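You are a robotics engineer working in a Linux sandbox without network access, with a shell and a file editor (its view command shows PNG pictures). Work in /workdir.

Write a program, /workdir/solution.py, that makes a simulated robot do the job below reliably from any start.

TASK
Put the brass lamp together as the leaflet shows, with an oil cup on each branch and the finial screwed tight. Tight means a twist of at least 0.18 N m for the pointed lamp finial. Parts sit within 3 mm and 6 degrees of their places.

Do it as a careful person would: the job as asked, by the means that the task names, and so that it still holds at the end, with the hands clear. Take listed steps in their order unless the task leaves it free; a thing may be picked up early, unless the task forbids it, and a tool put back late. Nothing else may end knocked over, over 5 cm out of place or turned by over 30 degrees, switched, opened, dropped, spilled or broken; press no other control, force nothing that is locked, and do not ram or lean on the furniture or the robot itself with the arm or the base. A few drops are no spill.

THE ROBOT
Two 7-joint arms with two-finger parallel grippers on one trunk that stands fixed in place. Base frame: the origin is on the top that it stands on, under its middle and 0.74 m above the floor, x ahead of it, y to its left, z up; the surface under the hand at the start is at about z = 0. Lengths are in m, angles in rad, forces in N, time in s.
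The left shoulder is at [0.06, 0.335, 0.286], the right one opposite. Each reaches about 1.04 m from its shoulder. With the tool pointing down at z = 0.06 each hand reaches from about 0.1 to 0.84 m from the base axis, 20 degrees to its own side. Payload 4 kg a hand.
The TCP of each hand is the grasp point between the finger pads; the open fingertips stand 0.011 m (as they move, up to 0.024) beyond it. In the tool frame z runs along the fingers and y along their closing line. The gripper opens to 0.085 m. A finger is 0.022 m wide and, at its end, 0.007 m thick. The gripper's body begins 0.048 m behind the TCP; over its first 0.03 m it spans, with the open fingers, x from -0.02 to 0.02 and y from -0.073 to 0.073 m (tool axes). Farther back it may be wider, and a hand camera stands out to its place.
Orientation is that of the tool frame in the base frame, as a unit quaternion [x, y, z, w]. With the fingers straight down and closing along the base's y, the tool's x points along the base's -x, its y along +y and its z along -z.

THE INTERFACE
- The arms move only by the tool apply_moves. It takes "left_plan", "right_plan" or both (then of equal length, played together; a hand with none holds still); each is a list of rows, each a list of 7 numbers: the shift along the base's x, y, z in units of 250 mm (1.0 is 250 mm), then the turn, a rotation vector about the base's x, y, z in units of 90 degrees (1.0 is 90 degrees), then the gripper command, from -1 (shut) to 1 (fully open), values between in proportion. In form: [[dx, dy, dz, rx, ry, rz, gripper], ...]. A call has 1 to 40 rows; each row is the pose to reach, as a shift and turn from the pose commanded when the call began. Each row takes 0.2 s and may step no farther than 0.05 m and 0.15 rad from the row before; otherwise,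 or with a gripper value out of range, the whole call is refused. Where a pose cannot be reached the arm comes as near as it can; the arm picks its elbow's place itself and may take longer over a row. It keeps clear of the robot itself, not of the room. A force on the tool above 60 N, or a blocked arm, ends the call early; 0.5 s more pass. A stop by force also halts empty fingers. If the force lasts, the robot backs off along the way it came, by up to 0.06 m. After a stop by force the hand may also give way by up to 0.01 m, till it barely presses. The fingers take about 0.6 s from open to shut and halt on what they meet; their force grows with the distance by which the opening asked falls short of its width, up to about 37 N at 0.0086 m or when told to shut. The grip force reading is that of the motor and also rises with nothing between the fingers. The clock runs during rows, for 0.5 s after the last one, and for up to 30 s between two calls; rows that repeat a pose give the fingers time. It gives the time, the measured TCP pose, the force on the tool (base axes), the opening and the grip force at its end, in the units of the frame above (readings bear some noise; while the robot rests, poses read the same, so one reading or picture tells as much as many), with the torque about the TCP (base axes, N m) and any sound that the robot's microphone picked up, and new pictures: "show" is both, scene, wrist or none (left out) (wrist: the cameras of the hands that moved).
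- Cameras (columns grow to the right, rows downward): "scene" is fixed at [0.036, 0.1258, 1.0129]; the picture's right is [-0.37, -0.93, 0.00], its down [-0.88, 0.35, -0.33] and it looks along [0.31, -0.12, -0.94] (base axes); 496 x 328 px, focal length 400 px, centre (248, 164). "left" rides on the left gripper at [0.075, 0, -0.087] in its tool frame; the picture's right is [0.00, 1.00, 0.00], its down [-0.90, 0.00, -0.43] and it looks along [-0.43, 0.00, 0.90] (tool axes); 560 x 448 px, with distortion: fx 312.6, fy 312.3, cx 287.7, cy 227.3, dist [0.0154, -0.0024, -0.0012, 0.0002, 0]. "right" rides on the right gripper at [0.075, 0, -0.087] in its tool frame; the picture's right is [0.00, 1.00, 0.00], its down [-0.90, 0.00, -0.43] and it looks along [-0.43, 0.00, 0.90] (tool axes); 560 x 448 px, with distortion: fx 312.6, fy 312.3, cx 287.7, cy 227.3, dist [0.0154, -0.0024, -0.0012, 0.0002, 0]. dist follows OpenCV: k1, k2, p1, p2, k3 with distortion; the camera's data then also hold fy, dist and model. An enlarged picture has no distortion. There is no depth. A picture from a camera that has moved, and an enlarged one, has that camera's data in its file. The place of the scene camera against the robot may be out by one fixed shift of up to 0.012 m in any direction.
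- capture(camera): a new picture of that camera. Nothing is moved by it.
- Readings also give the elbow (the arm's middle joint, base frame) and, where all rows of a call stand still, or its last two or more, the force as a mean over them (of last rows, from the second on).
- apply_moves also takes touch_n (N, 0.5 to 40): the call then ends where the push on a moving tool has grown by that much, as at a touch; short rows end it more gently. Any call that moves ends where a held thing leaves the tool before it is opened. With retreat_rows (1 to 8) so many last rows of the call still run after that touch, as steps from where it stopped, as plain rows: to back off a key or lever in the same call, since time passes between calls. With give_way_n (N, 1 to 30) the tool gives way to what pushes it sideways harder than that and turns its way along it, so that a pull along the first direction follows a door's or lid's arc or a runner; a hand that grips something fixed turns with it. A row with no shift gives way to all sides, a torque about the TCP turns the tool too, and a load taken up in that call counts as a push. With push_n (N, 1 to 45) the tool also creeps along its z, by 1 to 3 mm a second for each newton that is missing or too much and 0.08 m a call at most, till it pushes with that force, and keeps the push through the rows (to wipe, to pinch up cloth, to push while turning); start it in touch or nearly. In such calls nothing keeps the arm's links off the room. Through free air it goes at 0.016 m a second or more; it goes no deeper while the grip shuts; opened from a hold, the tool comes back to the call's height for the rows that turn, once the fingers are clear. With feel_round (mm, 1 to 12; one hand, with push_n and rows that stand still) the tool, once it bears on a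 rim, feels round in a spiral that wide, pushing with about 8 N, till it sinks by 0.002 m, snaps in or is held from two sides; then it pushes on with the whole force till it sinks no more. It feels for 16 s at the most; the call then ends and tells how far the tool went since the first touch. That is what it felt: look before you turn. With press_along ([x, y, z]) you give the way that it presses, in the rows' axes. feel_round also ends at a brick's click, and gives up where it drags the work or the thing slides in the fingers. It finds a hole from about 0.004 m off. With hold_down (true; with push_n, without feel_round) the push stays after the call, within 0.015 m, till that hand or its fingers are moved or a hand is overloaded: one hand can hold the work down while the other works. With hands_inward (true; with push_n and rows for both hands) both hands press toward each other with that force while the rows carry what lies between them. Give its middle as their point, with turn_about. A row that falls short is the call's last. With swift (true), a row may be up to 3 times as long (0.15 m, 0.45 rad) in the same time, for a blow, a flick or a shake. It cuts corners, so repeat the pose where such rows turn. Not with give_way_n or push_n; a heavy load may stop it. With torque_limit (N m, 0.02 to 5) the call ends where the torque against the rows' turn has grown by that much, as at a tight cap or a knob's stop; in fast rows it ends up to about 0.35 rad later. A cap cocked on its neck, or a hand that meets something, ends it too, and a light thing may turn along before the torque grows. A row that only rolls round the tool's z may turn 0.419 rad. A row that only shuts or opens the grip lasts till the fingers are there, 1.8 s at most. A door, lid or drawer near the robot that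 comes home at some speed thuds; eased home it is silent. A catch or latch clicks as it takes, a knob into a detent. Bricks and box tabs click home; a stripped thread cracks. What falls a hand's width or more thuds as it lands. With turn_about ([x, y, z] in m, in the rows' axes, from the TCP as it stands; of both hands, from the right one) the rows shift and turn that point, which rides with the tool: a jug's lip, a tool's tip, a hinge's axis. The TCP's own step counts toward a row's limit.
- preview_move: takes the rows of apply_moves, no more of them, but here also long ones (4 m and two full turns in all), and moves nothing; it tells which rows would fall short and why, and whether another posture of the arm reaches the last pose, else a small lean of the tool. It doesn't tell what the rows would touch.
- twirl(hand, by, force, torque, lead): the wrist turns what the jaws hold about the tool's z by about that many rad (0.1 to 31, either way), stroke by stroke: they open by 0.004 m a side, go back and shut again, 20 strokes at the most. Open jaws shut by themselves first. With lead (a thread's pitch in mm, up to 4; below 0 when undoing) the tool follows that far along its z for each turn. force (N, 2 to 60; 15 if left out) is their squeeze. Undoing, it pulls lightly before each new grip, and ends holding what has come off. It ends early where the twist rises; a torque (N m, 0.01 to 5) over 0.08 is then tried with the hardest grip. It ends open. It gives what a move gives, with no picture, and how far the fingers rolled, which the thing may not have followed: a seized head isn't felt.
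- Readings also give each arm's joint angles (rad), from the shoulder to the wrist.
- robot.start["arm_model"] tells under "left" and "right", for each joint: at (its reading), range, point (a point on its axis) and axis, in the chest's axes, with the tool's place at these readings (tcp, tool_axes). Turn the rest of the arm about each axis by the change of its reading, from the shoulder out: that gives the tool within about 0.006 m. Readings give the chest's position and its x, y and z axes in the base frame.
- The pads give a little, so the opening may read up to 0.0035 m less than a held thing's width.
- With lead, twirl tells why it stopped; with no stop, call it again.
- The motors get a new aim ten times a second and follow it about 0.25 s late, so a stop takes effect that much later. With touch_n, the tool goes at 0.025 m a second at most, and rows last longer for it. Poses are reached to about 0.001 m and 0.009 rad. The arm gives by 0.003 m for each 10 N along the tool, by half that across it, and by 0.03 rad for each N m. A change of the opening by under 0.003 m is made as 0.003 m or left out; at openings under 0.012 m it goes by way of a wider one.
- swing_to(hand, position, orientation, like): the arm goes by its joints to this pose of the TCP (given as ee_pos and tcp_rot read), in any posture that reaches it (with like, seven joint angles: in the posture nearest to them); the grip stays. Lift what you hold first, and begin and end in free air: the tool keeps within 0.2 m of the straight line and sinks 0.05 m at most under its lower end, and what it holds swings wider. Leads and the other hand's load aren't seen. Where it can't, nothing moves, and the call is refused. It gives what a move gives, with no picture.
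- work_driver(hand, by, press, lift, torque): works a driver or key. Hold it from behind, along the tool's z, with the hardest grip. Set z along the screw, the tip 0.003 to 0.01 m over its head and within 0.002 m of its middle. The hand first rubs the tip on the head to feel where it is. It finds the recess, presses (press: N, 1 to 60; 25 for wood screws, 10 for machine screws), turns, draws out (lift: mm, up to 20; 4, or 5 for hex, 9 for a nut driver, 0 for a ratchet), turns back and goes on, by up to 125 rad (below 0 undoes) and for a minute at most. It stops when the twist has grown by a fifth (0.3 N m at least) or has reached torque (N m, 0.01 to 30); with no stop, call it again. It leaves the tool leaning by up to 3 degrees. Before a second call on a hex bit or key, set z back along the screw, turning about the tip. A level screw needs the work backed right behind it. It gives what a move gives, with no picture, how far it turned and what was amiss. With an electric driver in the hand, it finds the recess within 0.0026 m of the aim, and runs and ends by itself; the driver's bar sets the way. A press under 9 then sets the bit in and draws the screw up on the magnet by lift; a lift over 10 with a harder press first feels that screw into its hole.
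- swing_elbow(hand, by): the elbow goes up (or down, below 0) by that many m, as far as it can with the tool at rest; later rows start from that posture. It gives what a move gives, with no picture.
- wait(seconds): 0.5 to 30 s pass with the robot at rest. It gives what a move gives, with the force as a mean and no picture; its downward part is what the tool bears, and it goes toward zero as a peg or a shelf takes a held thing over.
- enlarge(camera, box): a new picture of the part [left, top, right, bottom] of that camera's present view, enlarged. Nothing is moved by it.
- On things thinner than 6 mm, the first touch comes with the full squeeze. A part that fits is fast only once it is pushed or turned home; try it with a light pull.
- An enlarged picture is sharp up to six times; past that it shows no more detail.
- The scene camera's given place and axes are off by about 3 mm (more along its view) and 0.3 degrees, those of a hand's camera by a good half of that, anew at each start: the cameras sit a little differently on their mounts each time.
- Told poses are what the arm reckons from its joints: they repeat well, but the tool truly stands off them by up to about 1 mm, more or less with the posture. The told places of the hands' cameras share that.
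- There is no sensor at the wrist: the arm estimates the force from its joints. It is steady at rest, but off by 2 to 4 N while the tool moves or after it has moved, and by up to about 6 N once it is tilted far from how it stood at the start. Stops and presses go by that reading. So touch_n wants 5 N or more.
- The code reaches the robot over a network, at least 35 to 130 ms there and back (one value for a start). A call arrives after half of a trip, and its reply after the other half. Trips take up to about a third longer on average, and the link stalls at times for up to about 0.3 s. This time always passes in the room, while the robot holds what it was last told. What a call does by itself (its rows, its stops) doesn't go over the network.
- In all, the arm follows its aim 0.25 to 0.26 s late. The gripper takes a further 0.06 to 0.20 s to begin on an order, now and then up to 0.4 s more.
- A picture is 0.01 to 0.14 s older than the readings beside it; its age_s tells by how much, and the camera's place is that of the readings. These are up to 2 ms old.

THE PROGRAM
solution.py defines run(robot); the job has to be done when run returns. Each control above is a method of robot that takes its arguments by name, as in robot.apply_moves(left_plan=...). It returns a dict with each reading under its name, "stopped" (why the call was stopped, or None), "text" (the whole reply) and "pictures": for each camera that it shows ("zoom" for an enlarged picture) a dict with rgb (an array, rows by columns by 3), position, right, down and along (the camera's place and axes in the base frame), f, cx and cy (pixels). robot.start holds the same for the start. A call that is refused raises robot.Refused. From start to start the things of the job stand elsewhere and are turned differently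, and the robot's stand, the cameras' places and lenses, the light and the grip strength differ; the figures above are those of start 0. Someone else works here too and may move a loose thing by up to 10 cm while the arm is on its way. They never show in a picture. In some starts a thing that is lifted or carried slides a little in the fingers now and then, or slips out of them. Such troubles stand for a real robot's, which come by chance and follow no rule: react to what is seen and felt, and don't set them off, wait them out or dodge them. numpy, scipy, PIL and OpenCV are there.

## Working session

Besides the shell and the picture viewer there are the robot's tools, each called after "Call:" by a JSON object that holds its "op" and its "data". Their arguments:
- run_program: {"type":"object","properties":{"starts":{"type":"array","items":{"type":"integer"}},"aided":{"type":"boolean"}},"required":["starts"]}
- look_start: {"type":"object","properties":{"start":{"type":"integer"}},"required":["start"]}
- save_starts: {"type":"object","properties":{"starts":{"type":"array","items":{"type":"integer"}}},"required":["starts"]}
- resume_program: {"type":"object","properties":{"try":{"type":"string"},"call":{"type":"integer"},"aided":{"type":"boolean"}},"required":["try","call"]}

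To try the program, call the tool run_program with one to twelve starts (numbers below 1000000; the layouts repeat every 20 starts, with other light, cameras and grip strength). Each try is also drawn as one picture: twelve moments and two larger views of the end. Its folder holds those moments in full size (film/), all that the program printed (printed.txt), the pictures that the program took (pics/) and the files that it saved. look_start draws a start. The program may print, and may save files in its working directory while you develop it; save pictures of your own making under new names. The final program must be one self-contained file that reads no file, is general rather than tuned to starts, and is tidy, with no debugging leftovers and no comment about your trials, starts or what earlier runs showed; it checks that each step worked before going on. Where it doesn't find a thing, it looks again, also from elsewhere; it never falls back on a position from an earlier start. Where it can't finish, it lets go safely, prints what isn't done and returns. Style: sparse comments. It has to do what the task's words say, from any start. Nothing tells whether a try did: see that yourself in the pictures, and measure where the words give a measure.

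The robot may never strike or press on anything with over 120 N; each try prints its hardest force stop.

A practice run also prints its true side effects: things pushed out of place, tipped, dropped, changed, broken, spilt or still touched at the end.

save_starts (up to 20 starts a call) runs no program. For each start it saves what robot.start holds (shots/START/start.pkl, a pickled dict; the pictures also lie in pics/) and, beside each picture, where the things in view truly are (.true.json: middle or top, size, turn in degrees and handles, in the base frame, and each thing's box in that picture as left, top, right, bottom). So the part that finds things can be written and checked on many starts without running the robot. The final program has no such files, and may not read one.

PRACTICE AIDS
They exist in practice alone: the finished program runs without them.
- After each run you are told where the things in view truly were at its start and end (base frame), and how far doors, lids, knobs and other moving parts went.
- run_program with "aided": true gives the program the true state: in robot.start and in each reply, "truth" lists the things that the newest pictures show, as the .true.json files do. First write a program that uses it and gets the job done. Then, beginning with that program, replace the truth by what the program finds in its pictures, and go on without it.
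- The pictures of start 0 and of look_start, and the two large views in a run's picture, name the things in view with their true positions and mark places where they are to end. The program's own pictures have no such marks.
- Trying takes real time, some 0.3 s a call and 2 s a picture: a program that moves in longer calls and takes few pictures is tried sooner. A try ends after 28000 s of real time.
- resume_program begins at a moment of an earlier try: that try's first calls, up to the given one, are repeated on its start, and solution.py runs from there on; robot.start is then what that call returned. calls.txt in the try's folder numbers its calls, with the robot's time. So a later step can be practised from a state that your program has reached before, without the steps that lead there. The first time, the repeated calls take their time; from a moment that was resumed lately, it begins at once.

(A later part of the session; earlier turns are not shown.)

View /workdir/tmp/m0.png

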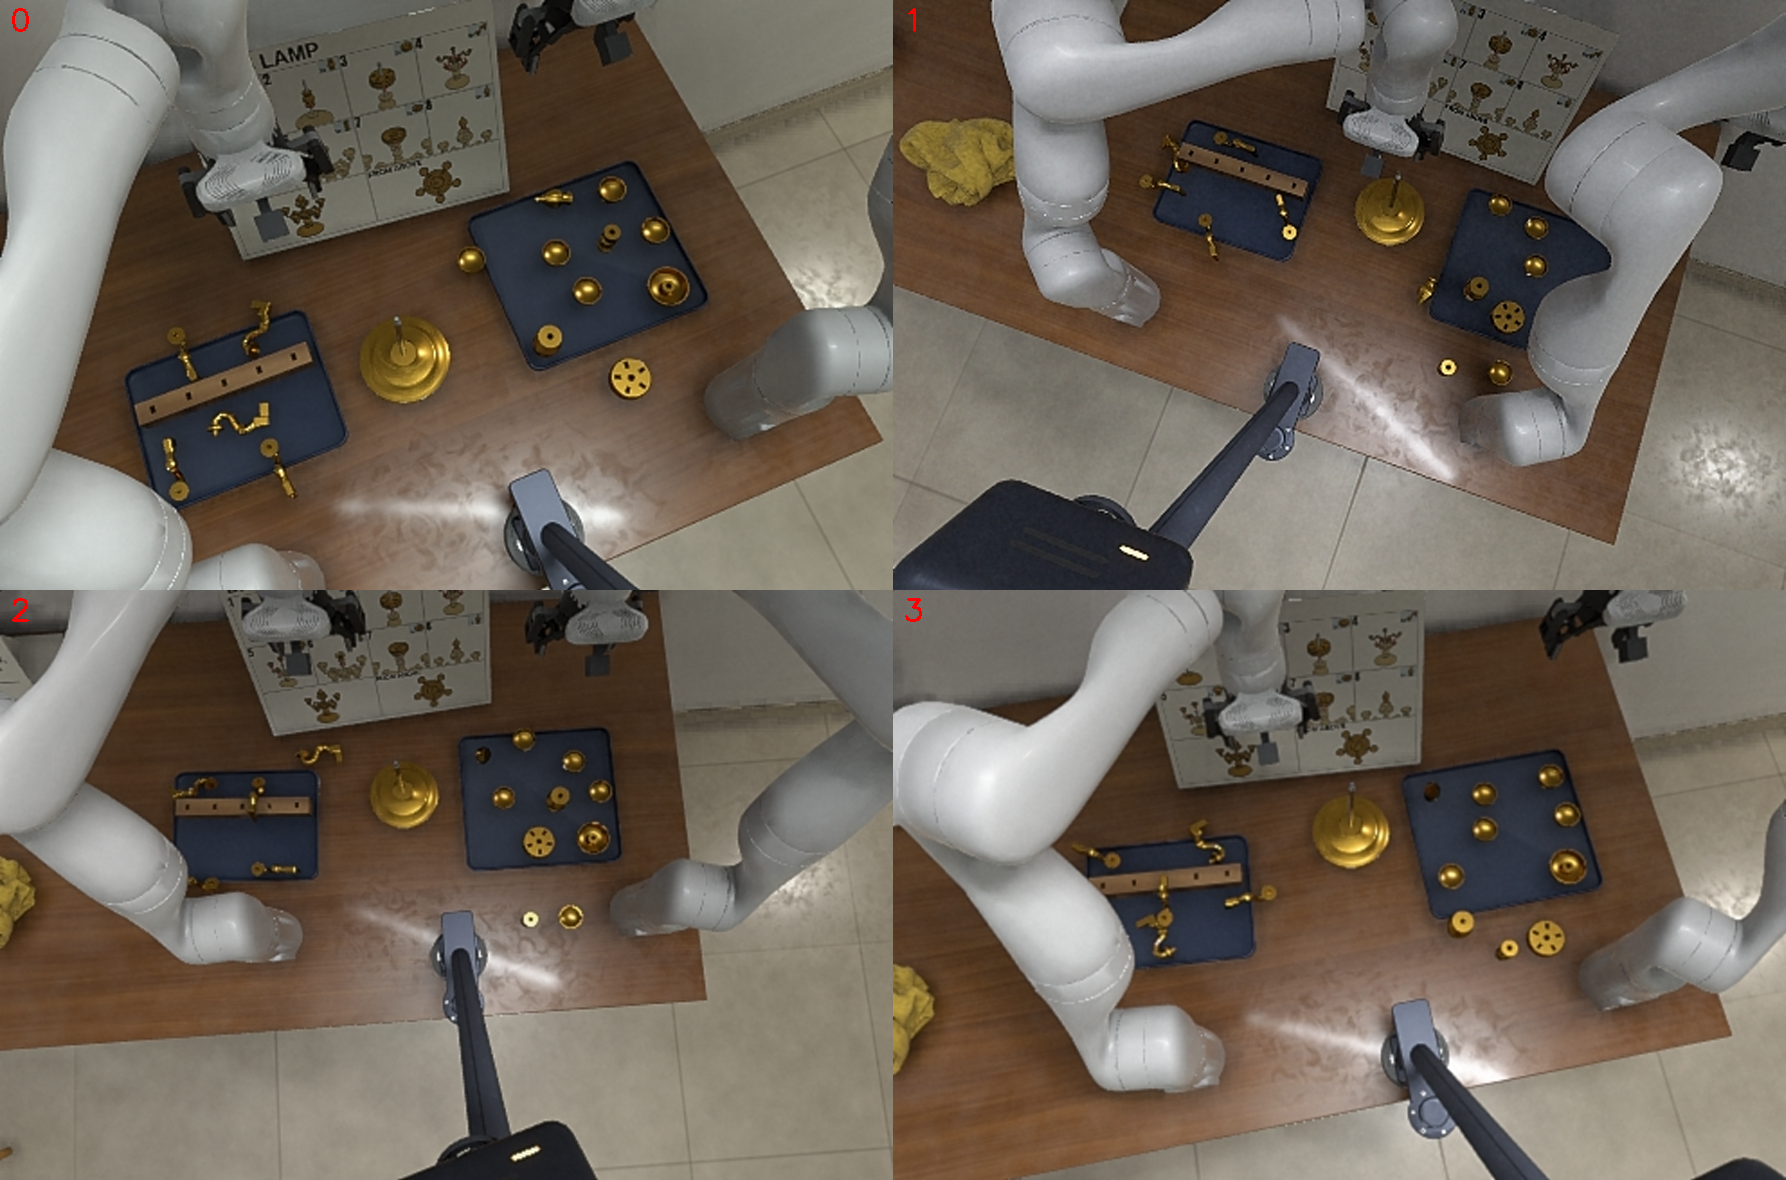

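View /workdir/tmp/m1.png

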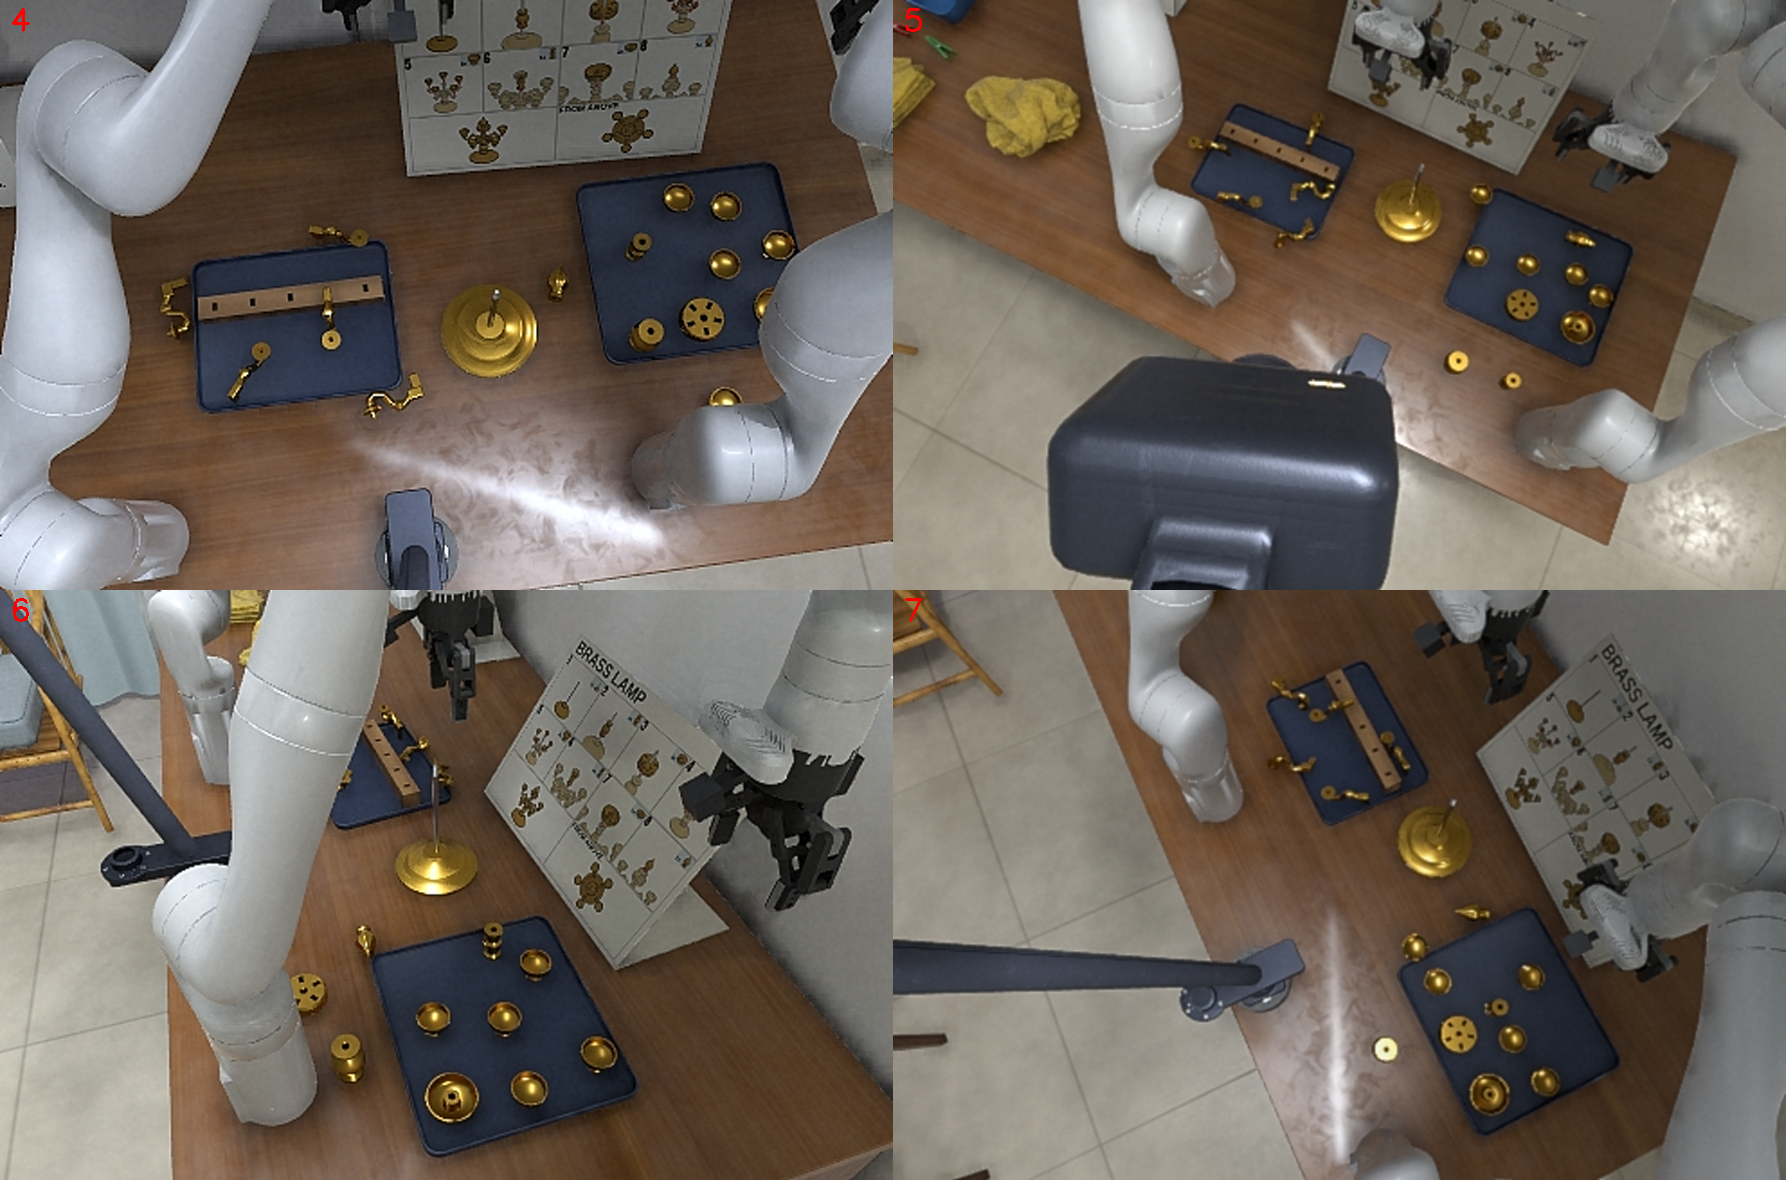

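```bash
cd /workdir; cat > tmp/stat.py <<'E'
import json
from collections import defaultdict
D=defaultdict(list)
for s in range(20):
    th={}
    for c in ['scene','left','right']:
        for t in json.load(open(f'shots/{s}/pics/000_{c}.true.json'))['things']:
            th[(t['name'],tuple(t['centre']))]=t
    for t in th.values(): D[t['name']].append((s,t))
for n,l in D.items():
    print(n,len(l),set(tuple(t['size']) for s,t in l), set(k for s,t in l for k in t))
    if n=='small oil cup':
        import numpy as np
        c=np.array([t['centre'] for s,t in l]); print(c.min(0),c.max(0),sorted(t['tilt'] for s,t in l)); continue
    print('  '+'; '.join(f"{s}:{t['centre'][0]*1000:.0f},{t['centre'][1]*1000:.0f},{t['centre'][2]*1000:.0f} y{t['yaw']:.0f} t{t['tilt']}" for s,t in l))
E
python3 tmp/stat.py
```

```text
lamp foot 20 {(0.128, 0.128, 0.194)} {'yaw', 'box', 'centre', 'tilt', 'name', 'foot_top_z', 'size'}
  0:292,84,97 y23 t0; 1:368,-52,97 y77 t0; 2:309,81,97 y-98 t0; 3:381,25,97 y-178 t0; 4:272,-129,97 y-99 t0; 5:346,52,97 y-5 t0; 6:345,-28,97 y77 t0; 7:368,91,97 y-98 t0; 8:374,72,97 y102 t0; 9:379,59,97 y-15 t0; 10:350,67,97 y-1 t0; 11:251,-48,97 y55 t0; 12:329,-5,97 y-161 t0; 13:301,-164,97 y-143 t0; 14:357,67,97 y-99 t0; 15:340,77,97 y21 t0; 16:343,72,97 y28 t0; 17:276,73,97 y-168 t0; 18:302,70,97 y60 t0; 19:298,96,97 y149 t0
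thick lamp stem 20 {(0.04, 0.04, 0.056)} {'yaw', 'box', 'centre', 'tilt', 'name', 'foot_top_z', 'size'}
  0:234,-110,32 y169 t0; 1:274,-242,32 y-15 t0; 2:272,-201,32 y-61 t0; 3:183,-114,28 y75 t0; 4:232,-329,32 y25 t0; 5:107,-141,28 y108 t0; 6:146,-333,28 y105 t0; 7:132,-183,28 y150 t0; 8:280,-139,32 y-84 t0; 9:248,-122,32 y-90 t0; 10:228,-156,32 y-128 t0; 11:248,-222,32 y-90 t0; 12:300,-180,32 y-127 t0; 13:195,-497,32 y-96 t0; 14:151,-121,28 y112 t0; 15:222,-126,32 y71 t0; 16:319,-112,32 y179 t0; 17:140,-249,28 y173 t0; 18:139,-285,28 y81 t0; 19:55,-82,28 y38 t0
five-slot lamp hub 20 {(0.058, 0.058, 0.02)} {'yaw', 'box', 'centre', 'tilt', 'name', 'foot_top_z', 'size'}
  0:146,-201,10 y13 t0; 1:248,-312,14 y-90 t0; 2:198,-162,14 y-90 t0; 3:140,-247,10 y1 t0; 4:248,-412,14 y-90 t0; 5:260,-211,14 y170 t0; 6:111,-215,10 y109 t0; 7:248,-212,14 y-90 t0; 8:236,-214,14 y-102 t0; 9:158,-199,10 y-137 t0; 10:172,-287,10 y177 t0; 11:138,-214,10 y-109 t0; 12:209,-280,14 y-22 t0; 13:87,-530,10 y141 t0; 14:118,-196,10 y179 t0; 15:248,-212,14 y-90 t0; 16:104,-195,10 y29 t0; 17:248,-212,14 y-90 t0; 18:248,-212,14 y-90 t0; 19:94,-204,10 y-138 t0
slim lamp stem 20 {(0.023, 0.023, 0.05)} {'yaw', 'box', 'centre', 'tilt', 'name', 'foot_top_z', 'size'}
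  0:346,-261,29 y150 t0; 1:125,-235,25 y21 t0; 2:55,-130,25 y94 t0; 3:130,-176,25 y168 t0; 4:354,-343,29 y-179 t0; 5:118,-240,25 y-53 t0; 6:368,-217,29 y141 t0; 7:319,-202,29 y163 t0; 8:362,-126,29 y139 t0; 9:131,-283,25 y-19 t0; 10:282,-252,29 y-123 t0; 11:295,-218,29 y-113 t0; 12:310,-237,29 y-32 t0; 13:232,-430,29 y10 t0; 14:244,-138,29 y6 t0; 15:351,-177,29 y-98 t0; 16:108,-115,25 y-129 t0; 17:371,-117,29 y-168 t0; 18:317,-250,29 y-2 t0; 19:212,-79,29 y160 t0
wide oil bowl 18 {(0.059, 0.059, 0.02)} {'yaw', 'box', 'centre', 'tilt', 'name', 'foot_top_z', 'size'}
  0:248,-312,14 y-90 t0; 2:198,-262,14 y-90 t0; 3:248,-312,14 y-90 t0; 4:248,-512,14 y-90 t0; 5:264,-316,14 y11 t0; 6:248,-412,14 y-90 t0; 7:248,-312,14 y-90 t0; 8:248,-312,14 y-90 t0; 9:248,-312,14 y-90 t0; 10:247,-323,14 y-91 t0; 11:248,-412,14 y-90 t0; 12:198,-362,14 y-90 t0; 14:248,-312,14 y-90 t0; 15:248,-312,14 y-90 t0; 16:248,-312,14 y-90 t0; 17:248,-312,14 y-90 t0; 18:248,-312,14 y-90 t0; 19:198,-262,14 y-90 t0
lamp branch 100 {(0.083, 0.024, 0.042)} {'yaw', 'centre', 'tilt', 'name', 'foot_top_z', 'size'}
  0:258,422,21 y177 t7; 0:404,369,26 y6 t1; 0:293,329,13 y76 t90; 0:208,293,19 y8 t3; 0:409,269,14 y143 t67; 1:270,358,18 y93 t11; 1:210,239,19 y35 t3; 1:333,358,16 y-132 t43; 1:289,123,21 y-144 t7; 1:390,258,21 y86 t7; 2:346,471,21 y-65 t61; 2:164,472,17 y-98 t22; 2:315,353,27 y-6 t26; 2:179,324,21 y84 t7; 2:395,238,9 y100 t90; 3:411,444,19 y-121 t3; 3:255,364,13 y-162 t90; 3:307,339,35 y175 t2; 3:291,207,18 y-83 t11; 3:400,261,14 y-151 t66; 4:423,56,26 y-110 t6; 4:253,191,21 y-36 t7; 4:353,285,9 y-169 t90; 4:307,78,35 y-180 t2; 4:199,11,9 y102 t87; 5:218,349,25 y-70 t17; 5:204,230,12 y137 t65; 5:294,457,18 y99 t11; 5:300,233,13 y-72 t90; 5:413,287,18 y11 t11; 6:423,182,16 y-91 t59; 6:371,363,27 y103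 t2; 6:225,253,18 y146 t84; 6:216,203,19 y4 t3; 6:394,268,17 y28 t114; 7:264,453,14 y-62 t67; 7:307,378,35 y180 t2; 7:203,329,12 y142 t65; 7:262,226,21 y145 t7; 7:377,263,21 y92 t7; 8:193,197,9 y-39 t83; 8:409,470,9 y135 t84; 8:207,352,18 y176 t11; 8:302,285,35 y179 t2; 8:216,428,27 y117 t3; 9:271,251,13 y-115 t89; 9:304,362,21 y95 t7; 9:417,282,13 y-20 t55; 9:414,204,17 y-154 t7; 9:216,231,14 y33 t67; 10:232,458,12 y49 t65; 10:285,330,21 y105 t7; 10:373,386,13 y-75 t83; 10:393,259,14 y-153 t57; 10:197,212,12 y-141 t65; 11:294,362,19 y-97 t3; 11:385,212,13 y94 t90; 11:225,275,14 y25 t67; 11:414,100,17 y23 t7; 11:194,98,9 y-57 t90; 12:365,271,27 y-83 t3; 12:381,158,9 y-139 t83; 12:183,222,21 y81 t7; 12:229,298,13 y-27 t90; 12:258,195,35 y-179 t2; 13:186,86,21 y-91 t7; 13:240,66,13 y-97 t83; 13:175,210,18 y120 t11; 13:343,-14,21 y-82 t7; 13:359,76,19 y162 t3; 14:397,405,18 y131 t91; 14:407,340,26 y-4 t0; 14:254,428,21 y-173 t7; 14:425,223,17 y85 t7; 14:331,148,9 y25 t83; 15:232,454,19 y-110 t3; 15:203,199,26 y-13 t6; 15:415,220,18 y-2 t11; 15:383,356,21 y-79 t7; 15:216,305,14 y-31 t66; 16:265,222,21 y0 t7; 16:405,371,21 y97 t7; 16:260,287,21 y-158 t7; 16:422,206,13 y37 t65; 16:249,443,17 y68 t112; 17:390,446,24 y-94 t16; 17:311,411,35 y175 t2; 17:200,295,12 y-141 t65; 17:398,257,14 y141 t67; 17:296,322,21 y-113 t7; 18:292,457,35 y-174 t2; 18:281,365,21 y-108 t7; 18:409,342,14 y160 t56; 18:223,358,21 y-79 t7; 18:410,399,13 y26 t55; 19:155,449,13 y159 t55; 19:217,350,21 y-57 t7; 19:371,411,12 y-43 t65; 19:352,267,19 y143 t3; 19:251,266,35 y179 t2
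small oil cup 98 {(0.041, 0.041, 0.028)} {'yaw', 'box', 'centre', 'tilt', 'name', 'foot_top_z', 'size'}
[ 0.055 -0.562  0.014] [ 0.449 -0.057  0.018] [0, 0, 0, 0, 0, 0, 0, 0, 0, 0, 0, 0, 0, 0, 0, 0, 0, 0, 0, 0, 0, 0, 0, 0, 0, 0, 0, 0, 0, 0, 0, 0, 0, 0, 0, 0, 0, 0, 0, 0, 0, 0, 0, 0, 0, 0, 0, 0, 0, 0, 0, 0, 0, 0, 0, 0, 0, 0, 0, 0, 0, 0, 0, 0, 0, 0, 0, 0, 0, 0, 0, 0, 0, 0, 0, 0, 0, 0, 0, 0, 0, 0, 0, 0, 0, 0, 0, 0, 0, 0, 0, 0, 0, 0, 0, 0, 0, 1]
pointed lamp finial 20 {(0.029, 0.029, 0.054)} {'yaw', 'box', 'centre', 'tilt', 'name', 'foot_top_z', 'size'}
  0:441,-215,19 y-106 t81; 1:242,-161,14 y121 t98; 2:368,-72,31 y-90 t0; 3:418,-122,31 y-90 t0; 4:326,-231,14 y83 t98; 5:425,-268,19 y92 t81; 6:205,-157,15 y105 t80; 7:361,-48,15 y49 t81; 8:425,-149,19 y-62 t81; 9:366,-50,15 y66 t81; 10:428,-214,19 y-26 t81; 11:338,-200,19 y-164 t81; 12:385,-153,19 y-99 t81; 13:189,-307,15 y-13 t81; 14:420,-51,15 y136 t81; 15:350,-45,15 y10 t81; 16:378,-129,19 y96 t81; 17:431,-303,19 y111 t81; 18:429,-97,19 y-16 t81; 19:312,-45,19 y-162 t81
lamp leaflet 2 {(0.42, 0.193, 0.265)} {'yaw', 'box', 'centre', 'tilt', 'name', 'foot_top_z', 'size'}
  1:611,-86,133 y-93 t0; 13:540,-323,133 y-93 t0
brass parts tray 1 {(0.29, 0.26, 0.014)} {'yaw', 'box', 'centre', 'tilt', 'name', 'foot_top_z', 'size'}
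  13:283,-472,7 y-90 t0
branch tray 1 {(0.27, 0.21, 0.034)} {'yaw', 'centre', 'tilt', 'name', 'foot_top_z', 'size'}
  13:259,77,17 y-90 t0
```

```bash
cd /workdir; cat > solution.py <<'E'
import numpy as np, pickle, os, sys, time
from scipy.spatial.transform import Rotation as R, Slerp

def run(robot):
    print(os.getcwd(), os.listdir('.'), os.path.exists('/workdir/tmp'), os.cpu_count(), sys.version)
    print([a for a in dir(robot) if not a.startswith('_')])
    st=robot.start
    print(st.get('truth'))
    cmd={h:(np.array(st[h+'_ee_pos']),R.from_quat(st[h+'_tcp_rot'])) for h in('left','right')}
    def go(h,p,r,g=1):
        p0,r0=cmd[h]; p=np.array(p,float); rv=(r*r0.inv()).as_rotvec()
        n=int(max(np.linalg.norm(p-p0)/0.045,np.linalg.norm(rv)/0.14))+1
        rows=[list((p-p0)*(i+1)/n/0.25)+list(rv*(i+1)/n/(np.pi/2))+[g] for i in range(n)]
        o=robot.apply_moves(**{h+'_plan':rows})
        cmd[h]=(p,r); print(h,p,o[h+'_ee_pos'],o['stopped'])
        return o
    D=R.from_quat([0,1,0,0])
    o=go('left',[0.35,0.42,0.33],D)
    print(o['text']); print(o.keys())
    go('right',[0.35,-0.4,0.33],D)
    t=time.time()
    o=robot.capture(camera='scene'); print(time.time()-t, o['text'])
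    o=robot.enlarge(camera='scene',box=[100,0,300,150]); print(o['text'], {k:(v.shape if k=='rgb' else v) for k,v in o['pictures']['zoom'].items()})
    go('left',[0.38,0.08,0.33],R.from_euler('y',-25,degrees=True)*D)
    o=robot.capture(camera='left')
    for b in ([0,40,280,264],[280,40,560,264],[140,0,420,224],[0,150,280,374],[280,150,560,374]):
        o=robot.enlarge(camera='left',box=b); print({k:(v.shape if k=='rgb' else v) for k,v in o['pictures']['zoom'].items()})
E
```

```text
(no output)
```

Call:
{"op": "run_program", "data": {"starts": [0], "aided": true}}

```text
start 0: the program ran to its end; ended at 10 s after 11 calls; force stops 0; side effects: none; picture: runs/003_start0/film.png
truly, at the start (base frame, m): lamp foot middle [0.292, 0.084, 0.097], turned 23.0 degrees; thick lamp stem middle [0.234, -0.11, 0.032], turned 169.0 degrees; five-slot lamp hub middle [0.146, -0.201, 0.01], turned 13.0 degrees; slim lamp stem middle [0.346, -0.261, 0.029], turned 150.0 degrees; wide oil bowl middle [0.248, -0.312, 0.014], turned -90.0 degrees; lamp branch middle [0.258, 0.422, 0.021], turned 177.0 degrees; small oil cup middle [0.354, -0.179, 0.018], turned 85.0 degrees; lamp branch middle [0.404, 0.369, 0.026], turned 6.0 degrees; small oil cup middle [0.283, -0.196, 0.018], turned 101.0 degrees; lamp branch middle [0.293, 0.329, 0.013], turned 76.0 degrees; small oil cup middle [0.333, -0.332, 0.018], turned -90.0 degrees; lamp branch middle [0.208, 0.293, 0.019], turned 8.0 degrees; small oil cup middle [0.391, -0.059, 0.014], turned 98.0 degrees; lamp branch middle [0.409, 0.269, 0.014], turned 143.0 degrees; small oil cup middle [0.418, -0.302, 0.018], turned -90.0 degrees; pointed lamp finial middle [0.441, -0.215, 0.019], turned -106.0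 degrees
truly, at the end (base frame, m): lamp foot middle [0.292, 0.084, 0.097], turned 23.0 degrees; thick lamp stem middle [0.234, -0.11, 0.032], turned 169.0 degrees; five-slot lamp hub middle [0.146, -0.201, 0.01], turned 13.0 degrees; slim lamp stem middle [0.346, -0.261, 0.029], turned 150.0 degrees; wide oil bowl middle [0.248, -0.312, 0.014], turned -90.0 degrees; lamp branch middle [0.258, 0.422, 0.021], turned 177.0 degrees; small oil cup middle [0.354, -0.179, 0.018], turned 85.0 degrees; lamp branch middle [0.404, 0.369, 0.026], turned 6.0 degrees; small oil cup middle [0.283, -0.196, 0.018], turned 101.0 degrees; small oil cup middle [0.333, -0.332, 0.018], turned -90.0 degrees; lamp branch middle [0.208, 0.293, 0.019], turned 8.0 degrees; small oil cup middle [0.391, -0.059, 0.014], turned 98.0 degrees; lamp branch middle [0.409, 0.269, 0.014], turned 143.0 degrees; small oil cup middle [0.418, -0.302, 0.018], turned -90.0 degrees; pointed lamp finial middle [0.441, -0.215, 0.019], turned -106.0 degrees; lamp leaflet middle [0.599, 0.038, 0.133], turned -95.0 degrees
t_wrist_torque: [0.04, -0.09, 0.01]
right_finger_gap: 0.0851
right_grip_force: 0.3
right_joint angles: [-0.321, 0.522, -0.949, 1.424, 0.422, 1.41, 2.512]
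right_elbow: [0.252, -0.4022, 0.653]
left joints allow a turn about the tool's z of: [0.873, -6.283]
chest position: [0.0, 0.0, 0.2858]
chest axes: [[1.0, 0.0, 0.0], [0.0, 1.0, 0.0], [0.0, 0.0, 1.0]]
dict_keys(['stopped', 'text', 'clock', 'left_ee_pos', 'left_tcp_rot', 'left_ft_force', 'left_wrist_torque', 'left_finger_gap', 'left_grip_force', 'left_joint angles', 'left_elbow', 'right_ee_pos', 'right_tcp_rot', 'right_ft_force', 'right_wrist_torque', 'right_finger_gap', 'right_grip_force', 'right_joint angles', 'right_elbow', "left joints allow a turn about the tool's z of", 'chest position', 'chest axes', 'truth', 'pictures'])
right [ 0.35 -0.4   0.33] [0.3494, -0.4001, 0.33] None
0.4310944080352783 taken
2.19 times; it has an f, cx and cy of its own {'position': array([0.036 , 0.1258, 1.0129]), 'right': array([-0.3706, -0.9288,  0.    ]), 'down': array([-0.8759,  0.3495, -0.3327]), 'along': array([ 0.309 , -0.1233, -0.943 ]), 'f': 874.8, 'cx': 353.0, 'cy': 358.6, 'age_s': 0.091, 'rgb': (328, 496, 3)}
left [0.38 0.08 0.33] [0.3802, 0.0808, 0.3301] None
{'position': array([0.2755, 0.0822, 0.3777]), 'right': array([ 0.0052,  1.    , -0.0024]), 'down': array([ 0.6367, -0.0014,  0.7711]), 'along': array([ 0.7711, -0.0056, -0.6367]), 'f': 625.0, 'cx': 571.8, 'cy': 371.9, 'age_s': 0.034, 'rgb': (445, 560, 3)}
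{'position': array([0.2755, 0.0822, 0.3777]), 'right': array([ 0.0052,  1.    , -0.0023]), 'down': array([ 0.6367, -0.0015,  0.7711]), 'along': array([ 0.7711, -0.0055, -0.6367]), 'f': 625.0, 'cx': 18.3, 'cy': 371.9, 'age_s': 0.045, 'rgb': (445, 560, 3)}
{'position': array([0.2755, 0.0821, 0.3777]), 'right': array([ 0.0052,  1.    , -0.0022]), 'down': array([ 0.6367, -0.0016,  0.7711]), 'along': array([ 0.771 , -0.0054, -0.6367]), 'f': 627.1, 'cx': 295.3, 'cy': 451.9, 'age_s': 0.022, 'rgb': (445, 560, 3)}
{'position': array([0.2755, 0.0821, 0.3777]), 'right': array([ 0.0052,  1.    , -0.002 ]), 'down': array([ 0.6367, -0.0018,  0.7711]), 'along': array([ 0.771 , -0.0053, -0.6367]), 'f': 622.3, 'cx': 569.3, 'cy': 153.6, 'age_s': 0.042, 'rgb': (445, 560, 3)}
{'position': array([0.2755, 0.0821, 0.3777]), 'right': array([ 0.0052,  1.    , -0.0019]), 'down': array([ 0.6367, -0.0018,  0.771 ]), 'along': array([ 0.771 , -0.0052, -0.6367]), 'f': 622.3, 'cx': 19.4, 'cy': 153.6, 'age_s': 0.02, 'rgb': (445, 560, 3)}
```

```bash
cd /workdir; ls runs/003_start0 runs/003_start0/pics; head -c 1200 runs/003_start0/printed.txt; echo; cat runs/003_start0/calls.txt | cut -c1-200; cat > tmp/mo.py <<'E'
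import sys,cv2,numpy as np
# usage: mo.py out cols scale rot files...
out,cols,sc,rot=sys.argv[1],int(sys.argv[2]),float(sys.argv[3]),int(sys.argv[4])
ims=[]
for f in sys.argv[5:]:
    im=cv2.imread(f)
    if rot: im=cv2.rotate(im,cv2.ROTATE_180)
    im=cv2.resize(im,None,fx=sc,fy=sc,interpolation=cv2.INTER_AREA if sc<1 else cv2.INTER_CUBIC)
    cv2.putText(im,f.split('/')[-1][:-4],(4,16),0,0.5,(0,255,0),1)
    ims.append(im)
h=max(i.shape[0] for i in ims); w=max(i.shape[1] for i in ims)
rows=(len(ims)+cols-1)//cols
M=np.zeros((rows*h,cols*w,3),np.uint8)
for k,i in enumerate(ims):
    M[k//cols*h:k//cols*h+i.shape[0],k%cols*w:k%cols*w+i.shape[1]]=i
cv2.imwrite(out,M)
E
python3 tmp/mo.py tmp/a.png 3 1 1 runs/003_start0/pics/00[5-9]* runs/003_start0/pics/01*png 2>&1 | tail -1
```

```text
runs/003_start0:
calls.txt
film
film.png
pics
printed.txt
solution.py

runs/003_start0/pics:
000_left.json
000_left.png
000_right.json
000_right.png
000_scene.json
000_scene.png
004_scene.json
004_scene.png
005_zoom.json
005_zoom.png
007_left.json
007_left.png
008_zoom.json
008_zoom.png
009_zoom.json
009_zoom.png
010_zoom.json
010_zoom.png
011_zoom.json
011_zoom.png
012_zoom.json
012_zoom.png
/workdir/runs/003_start0 ['.link', 'solution.py', 'printed.txt', 'pics'] True 2 3.13.15 (main, Aug  5 2026, 12:25:43) [GCC 15.3.0]
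['Refused', 'start']
[{'name': 'lamp foot', 'centre': [0.292, 0.084, 0.097], 'size': [0.128, 0.128, 0.194], 'yaw': 23.0, 'tilt': 0, 'foot_top_z': [0.0, 0.195]}, {'name': 'thick lamp stem', 'centre': [0.234, -0.11, 0.032], 'size': [0.04, 0.04, 0.056], 'yaw': 169.0, 'tilt': 0, 'foot_top_z': [0.004, 0.06]}, {'name': 'five-slot lamp hub', 'centre': [0.146, -0.201, 0.01], 'size': [0.058, 0.058, 0.02], 'yaw': 13.0, 'tilt': 0, 'foot_top_z': [0.0, 0.02]}, {'name': 'slim lamp stem', 'centre': [0.346, -0.261, 0.029], 'size': [0.023, 0.023, 0.05], 'yaw': 150.0, 'tilt': 0, 'foot_top_z': [0.004, 0.054]}, {'name': 'wide oil bowl', 'centre': [0.248, -0.312, 0.014], 'size': [0.059, 0.059, 0.02], 'yaw': -90.0, 'tilt': 0, 'foot_top_z': [0.004, 0.024]}, {'name': 'lamp branch', 'centre': [0.258, 0.422, 0.021], 'size': [0.083, 0.024, 0.042], 'yaw': 177.0, 'tilt': 7, 'foot_top_z': [-0.005, 0.047]}, {'name': 'small oil cup', 'centre': [0.354, -0.179, 0.018], 'size': [0.041, 0.041, 0.028], 'yaw': 85.0, 'tilt': 0, 'foot_top_z': [0.004, 0.032]}, {'name': 'lamp branch', 'centre':
1 4.1 s apply_moves
2 6.4 s apply_moves
3 6.5 s capture
4 6.6 s enlarge
5 9.6 s apply_moves
6 9.7 s capture
7 9.8 s enlarge
8 9.9 s enlarge
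9 10.0 s enlarge
10 10.1 s enlarge
11 10.2 s enlarge
```

```bash
cd /workdir; cd runs/003_start0/pics; python3 /workdir/tmp/mo.py /workdir/tmp/a.png 3 1 1 007_left.png 008_zoom.png 009_zoom.png 010_zoom.png 011_zoom.png 012_zoom.png
```

```text
(no output)
```

View /workdir/tmp/a.png

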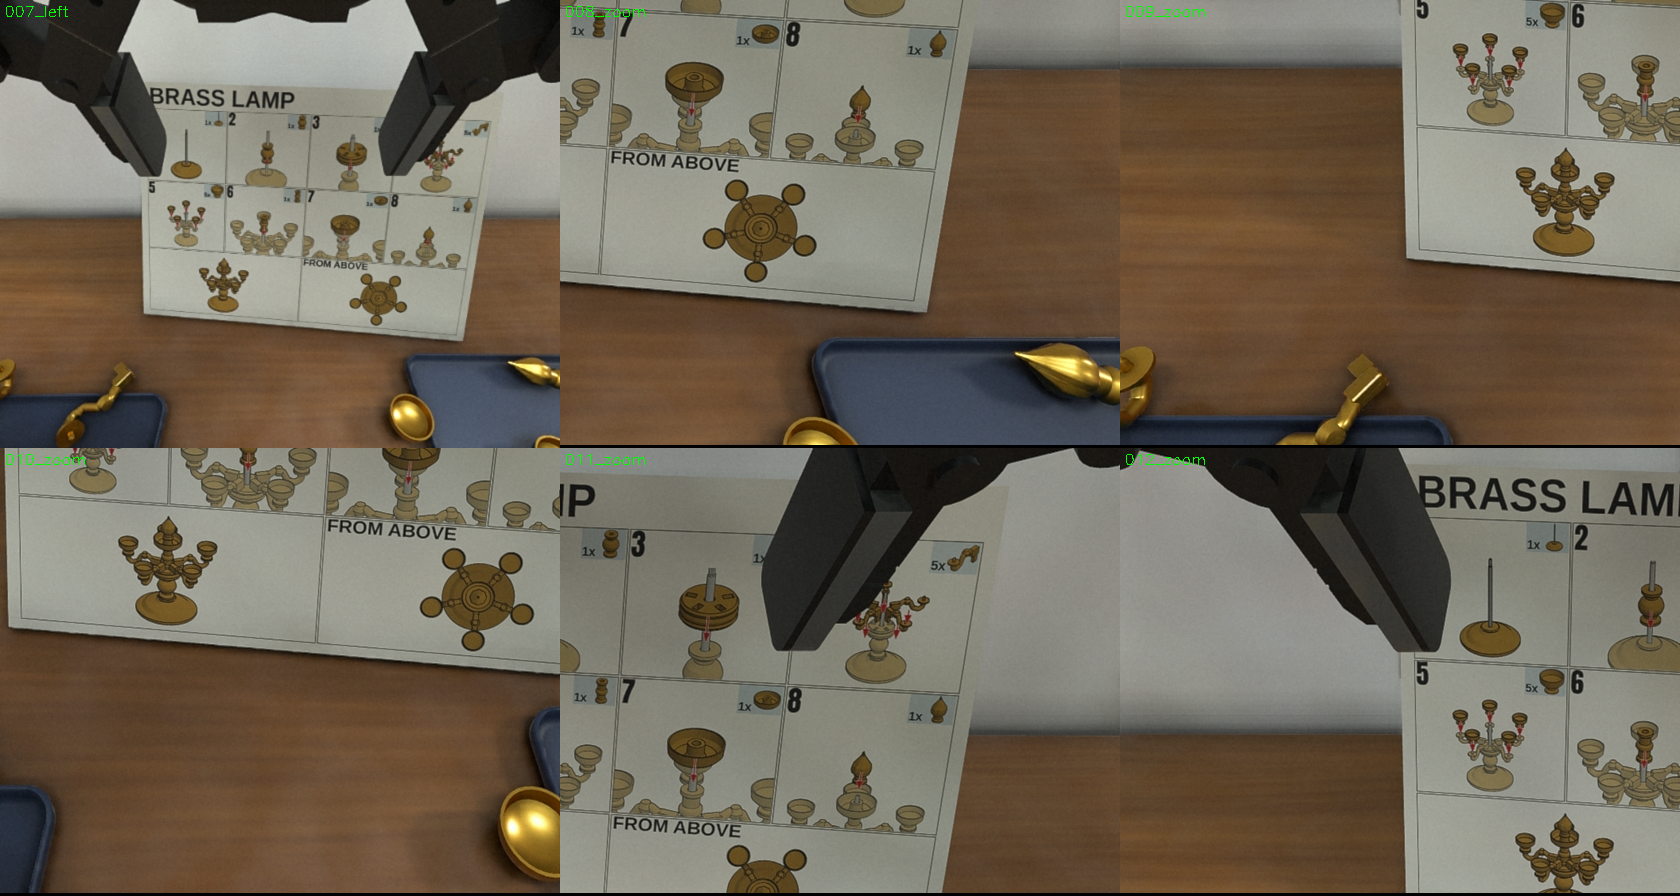

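```bash
cd /workdir; mkdir -p dev; cat > dev/lib0.py <<'E'
import numpy as np, pickle, cv2
from scipy.spatial.transform import Rotation as R
D=R.from_quat([0,1,0,0])
CAM=np.array([0.075,0,-0.087])
def ori(yaw,tilt=0):
    # yaw: heading (deg) in which the camera looks; tilt: fingers lean that way
    return R.from_euler('z',yaw,degrees=True)*R.from_euler('y',-tilt,degrees=True)*D
class Bot:
    def __init__(s,robot):
        s.r=robot; st=robot.start; s.o=st
        s.cmd={h:(np.array(st[h+'_ee_pos']),R.from_quat(st[h+'_tcp_rot'])) for h in('left','right')}
        s.g={h:(1 if st[h+'_finger_gap']>0.08 else -1) for h in('left','right')}
        s.n=0
    def go(s,h,p,r=None,g=None,step=0.045,hold=0,**kw):
        p0,r0=s.cmd[h]; p=np.array(p,float); r=r0 if r is None else r; rv=(r*r0.inv()).as_rotvec()
        if g is not None: s.g[h]=g
        n=int(max(np.linalg.norm(p-p0)/step,np.linalg.norm(rv)/0.14))+1
        rows=[list((p-p0)*(i+1)/n/0.25)+list(rv*(i+1)/n/(np.pi/2))+[s.g[h]] for i in range(n)]
        rows+=[rows[-1]]*hold
        o=s.r.apply_moves(**{h+'_plan':rows},**kw); s.o=o
        s.cmd[h]=(p,r)
        pm=np.array(o[h+'_ee_pos']); rm=R.from_quat(o[h+'_tcp_rot'])
        e=np.linalg.norm(pm-p); a=(rm*r.inv()).magnitude()
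        if o['stopped'] or e>0.003 or a>0.03:
            print('!!',h,p.round(4),pm,round(a,3),o['stopped'],o[h+'_joint angles']); s.cmd[h]=(pm,rm)
        return o
    def zoom(s,h,P,size,name=None):
        o=s.o; p=np.array(o[h+'_ee_pos']); r=R.from_quat(o[h+'_tcp_rot'])
        q=r.inv().apply(np.array(P)-p)-CAM
        x,y,z=q[1],q@[-0.903,0,-0.43],q@[-0.43,0,0.903]
        u,v=287.7+312.6*x/z,227.3+312.3*y/z; hh=312*size/2/z; hw=hh*1.25
        u=np.clip(u,hw,560-hw); v=np.clip(v,hh,448-hh)
        o=s.r.enlarge(camera=h,box=[int(u-hw),int(v-hh),int(u+hw),int(v+hh)])
        pic=o['pictures']['zoom']
        if name:
            pickle.dump((pic,{k:v for k,v in o.items() if k!='pictures'}),open(name+'.pkl','wb'))
            cv2.imwrite(name+'.png',pic['rgb'][:,:,::-1])
        return pic
    def view(s,h,P,yaw,tilt,ang,dist):
        # put the camera dist from P so that P is seen ang degrees off the tool's z toward the fingers
        r=ori(yaw,tilt); a=np.radians(ang)
        d=r.apply([-np.sin(a),0,np.cos(a)])
        return s.go(h,np.array(P)-dist*d-r.apply(CAM),r,hold=1)
E
cat > solution.py <<'E'
import sys; sys.path.insert(0,'/workdir/dev')
from lib0 import *
def run(robot):
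    b=Bot(robot)
    b.go('left',[0.35,0.42,0.33],D); b.go('right',[0.33,-0.25,0.30],D)
    P=[0.293,0.329,0.013]
    b.view('left',P,0,-15,15,0.19); b.zoom('left',P,0.085,'br_top')
    b.view('left',P,0,20,20,0.2); b.zoom('left',P,0.085,'br_40')
    P=[0.404,0.369,0.026]
    b.view('left',P,0,-15,15,0.19); b.zoom('left',P,0.095,'bu_top')
    b.view('left',P,-80,40,20,0.22); b.zoom('left',P,0.085,'bu_side')
    P=[0.292,0.084,0.1]
    b.go('left',[0.3,0.35,0.25],ori(-90,55))
    b.view('left',P,-90,64.5,25.5,0.35); b.zoom('left',P,0.22,'foot_side'); b.zoom('left',[0.292,0.084,0.18],0.06,'foot_tip'); b.zoom('left',[0.292,0.084,0.02],0.11,'foot_base')
    b.go('left',[0.35,0.42,0.33],D)
    for n,P,sz in [('hub',[0.146,-0.201,0.01],0.07),('thick',[0.234,-0.11,0.032],0.07),('slim',[0.346,-0.261,0.029],0.06),('bowl',[0.248,-0.312,0.014],0.07),('cup',[0.354,-0.179,0.018],0.05),('fin',[0.441,-0.215,0.019],0.06)]:
        b.view('right',P,0,-15,15,0.21); b.zoom('right',P,sz,n+'_top')
E
```

```text
(no output)
```

Call:
{"op": "run_program", "data": {"starts": [0], "aided": true}}

```text
start 0: the program ran to its end; ended at 28 s after 28 calls; force stops 0; side effects: none; picture: runs/004_start0/film.png
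truly, at the start (base frame, m): lamp foot middle [0.292, 0.084, 0.097], turned 23.0 degrees; thick lamp stem middle [0.234, -0.11, 0.032], turned 169.0 degrees; five-slot lamp hub middle [0.146, -0.201, 0.01], turned 13.0 degrees; slim lamp stem middle [0.346, -0.261, 0.029], turned 150.0 degrees; wide oil bowl middle [0.248, -0.312, 0.014], turned -90.0 degrees; lamp branch middle [0.258, 0.422, 0.021], turned 177.0 degrees; small oil cup middle [0.354, -0.179, 0.018], turned 85.0 degrees; lamp branch middle [0.404, 0.369, 0.026], turned 6.0 degrees; small oil cup middle [0.283, -0.196, 0.018], turned 101.0 degrees; lamp branch middle [0.293, 0.329, 0.013], turned 76.0 degrees; small oil cup middle [0.333, -0.332, 0.018], turned -90.0 degrees; lamp branch middle [0.208, 0.293, 0.019], turned 8.0 degrees; small oil cup middle [0.391, -0.059, 0.014], turned 98.0 degrees; lamp branch middle [0.409, 0.269, 0.014], turned 143.0 degrees; small oil cup middle [0.418, -0.302, 0.018], turned -90.0 degrees; pointed lamp finial middle [0.441, -0.215, 0.019], turned -106.0 degrees
truly, at the end (base frame, m): lamp foot middle [0.292, 0.084, 0.097], turned 23.0 degrees; thick lamp stem middle [0.234, -0.11, 0.032], turned 169.0 degrees; five-slot lamp hub middle [0.146, -0.201, 0.01], turned 13.0 degrees; slim lamp stem middle [0.346, -0.261, 0.029], turned 150.0 degrees; wide oil bowl middle [0.248, -0.312, 0.014], turned -90.0 degrees; lamp branch middle [0.258, 0.422, 0.021], turned 177.0 degrees; small oil cup middle [0.354, -0.179, 0.018], turned 85.0 degrees; lamp branch middle [0.404, 0.369, 0.026], turned 6.0 degrees; small oil cup middle [0.283, -0.196, 0.018], turned 101.0 degrees; lamp branch middle [0.293, 0.329, 0.013], turned 76.0 degrees; small oil cup middle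 [0.333, -0.332, 0.018], turned -90.0 degrees; lamp branch middle [0.208, 0.293, 0.019], turned 8.0 degrees; small oil cup middle [0.391, -0.059, 0.014], turned 98.0 degrees; lamp branch middle [0.409, 0.269, 0.014], turned 143.0 degrees; small oil cup middle [0.418, -0.302, 0.018], turned -90.0 degrees; pointed lamp finial middle [0.441, -0.215, 0.019], turned -106.0 degrees
!! left [0.2647 0.329  0.1101] [0.2938 0.3286 0.1068] 0.233 None [-0.967, 0.443, -1.248, 2.529, 0.965, 0.553, 2.058]
!! left [0.3906 0.445  0.1176] [0.4119 0.4174 0.1164] 0.575 None [-1.051, 1.89, -2.382, 2.016, 1.347, 2.049, 3.063]
!! left [0.3  0.35 0.25] [0.4057 0.413  0.1235] 0.811 None [-1.049, 1.895, -2.416, 2.03, 1.318, 2.053, 3.061]
!! left [0.292  0.3232 0.1302] [0.4019 0.4091 0.1243] 0.899 None [-1.056, 1.904, -2.424, 2.047, 1.306, 2.042, 3.061]
```

```bash
cd /workdir/runs/004_start0; python3 /workdir/tmp/mo.py /workdir/tmp/a.png 3 1 1 br_top.png br_40.png bu_top.png hub_top.png thick_top.png slim_top.png bowl_top.png cup_top.png fin_top.png
```

```text
(no output)
```

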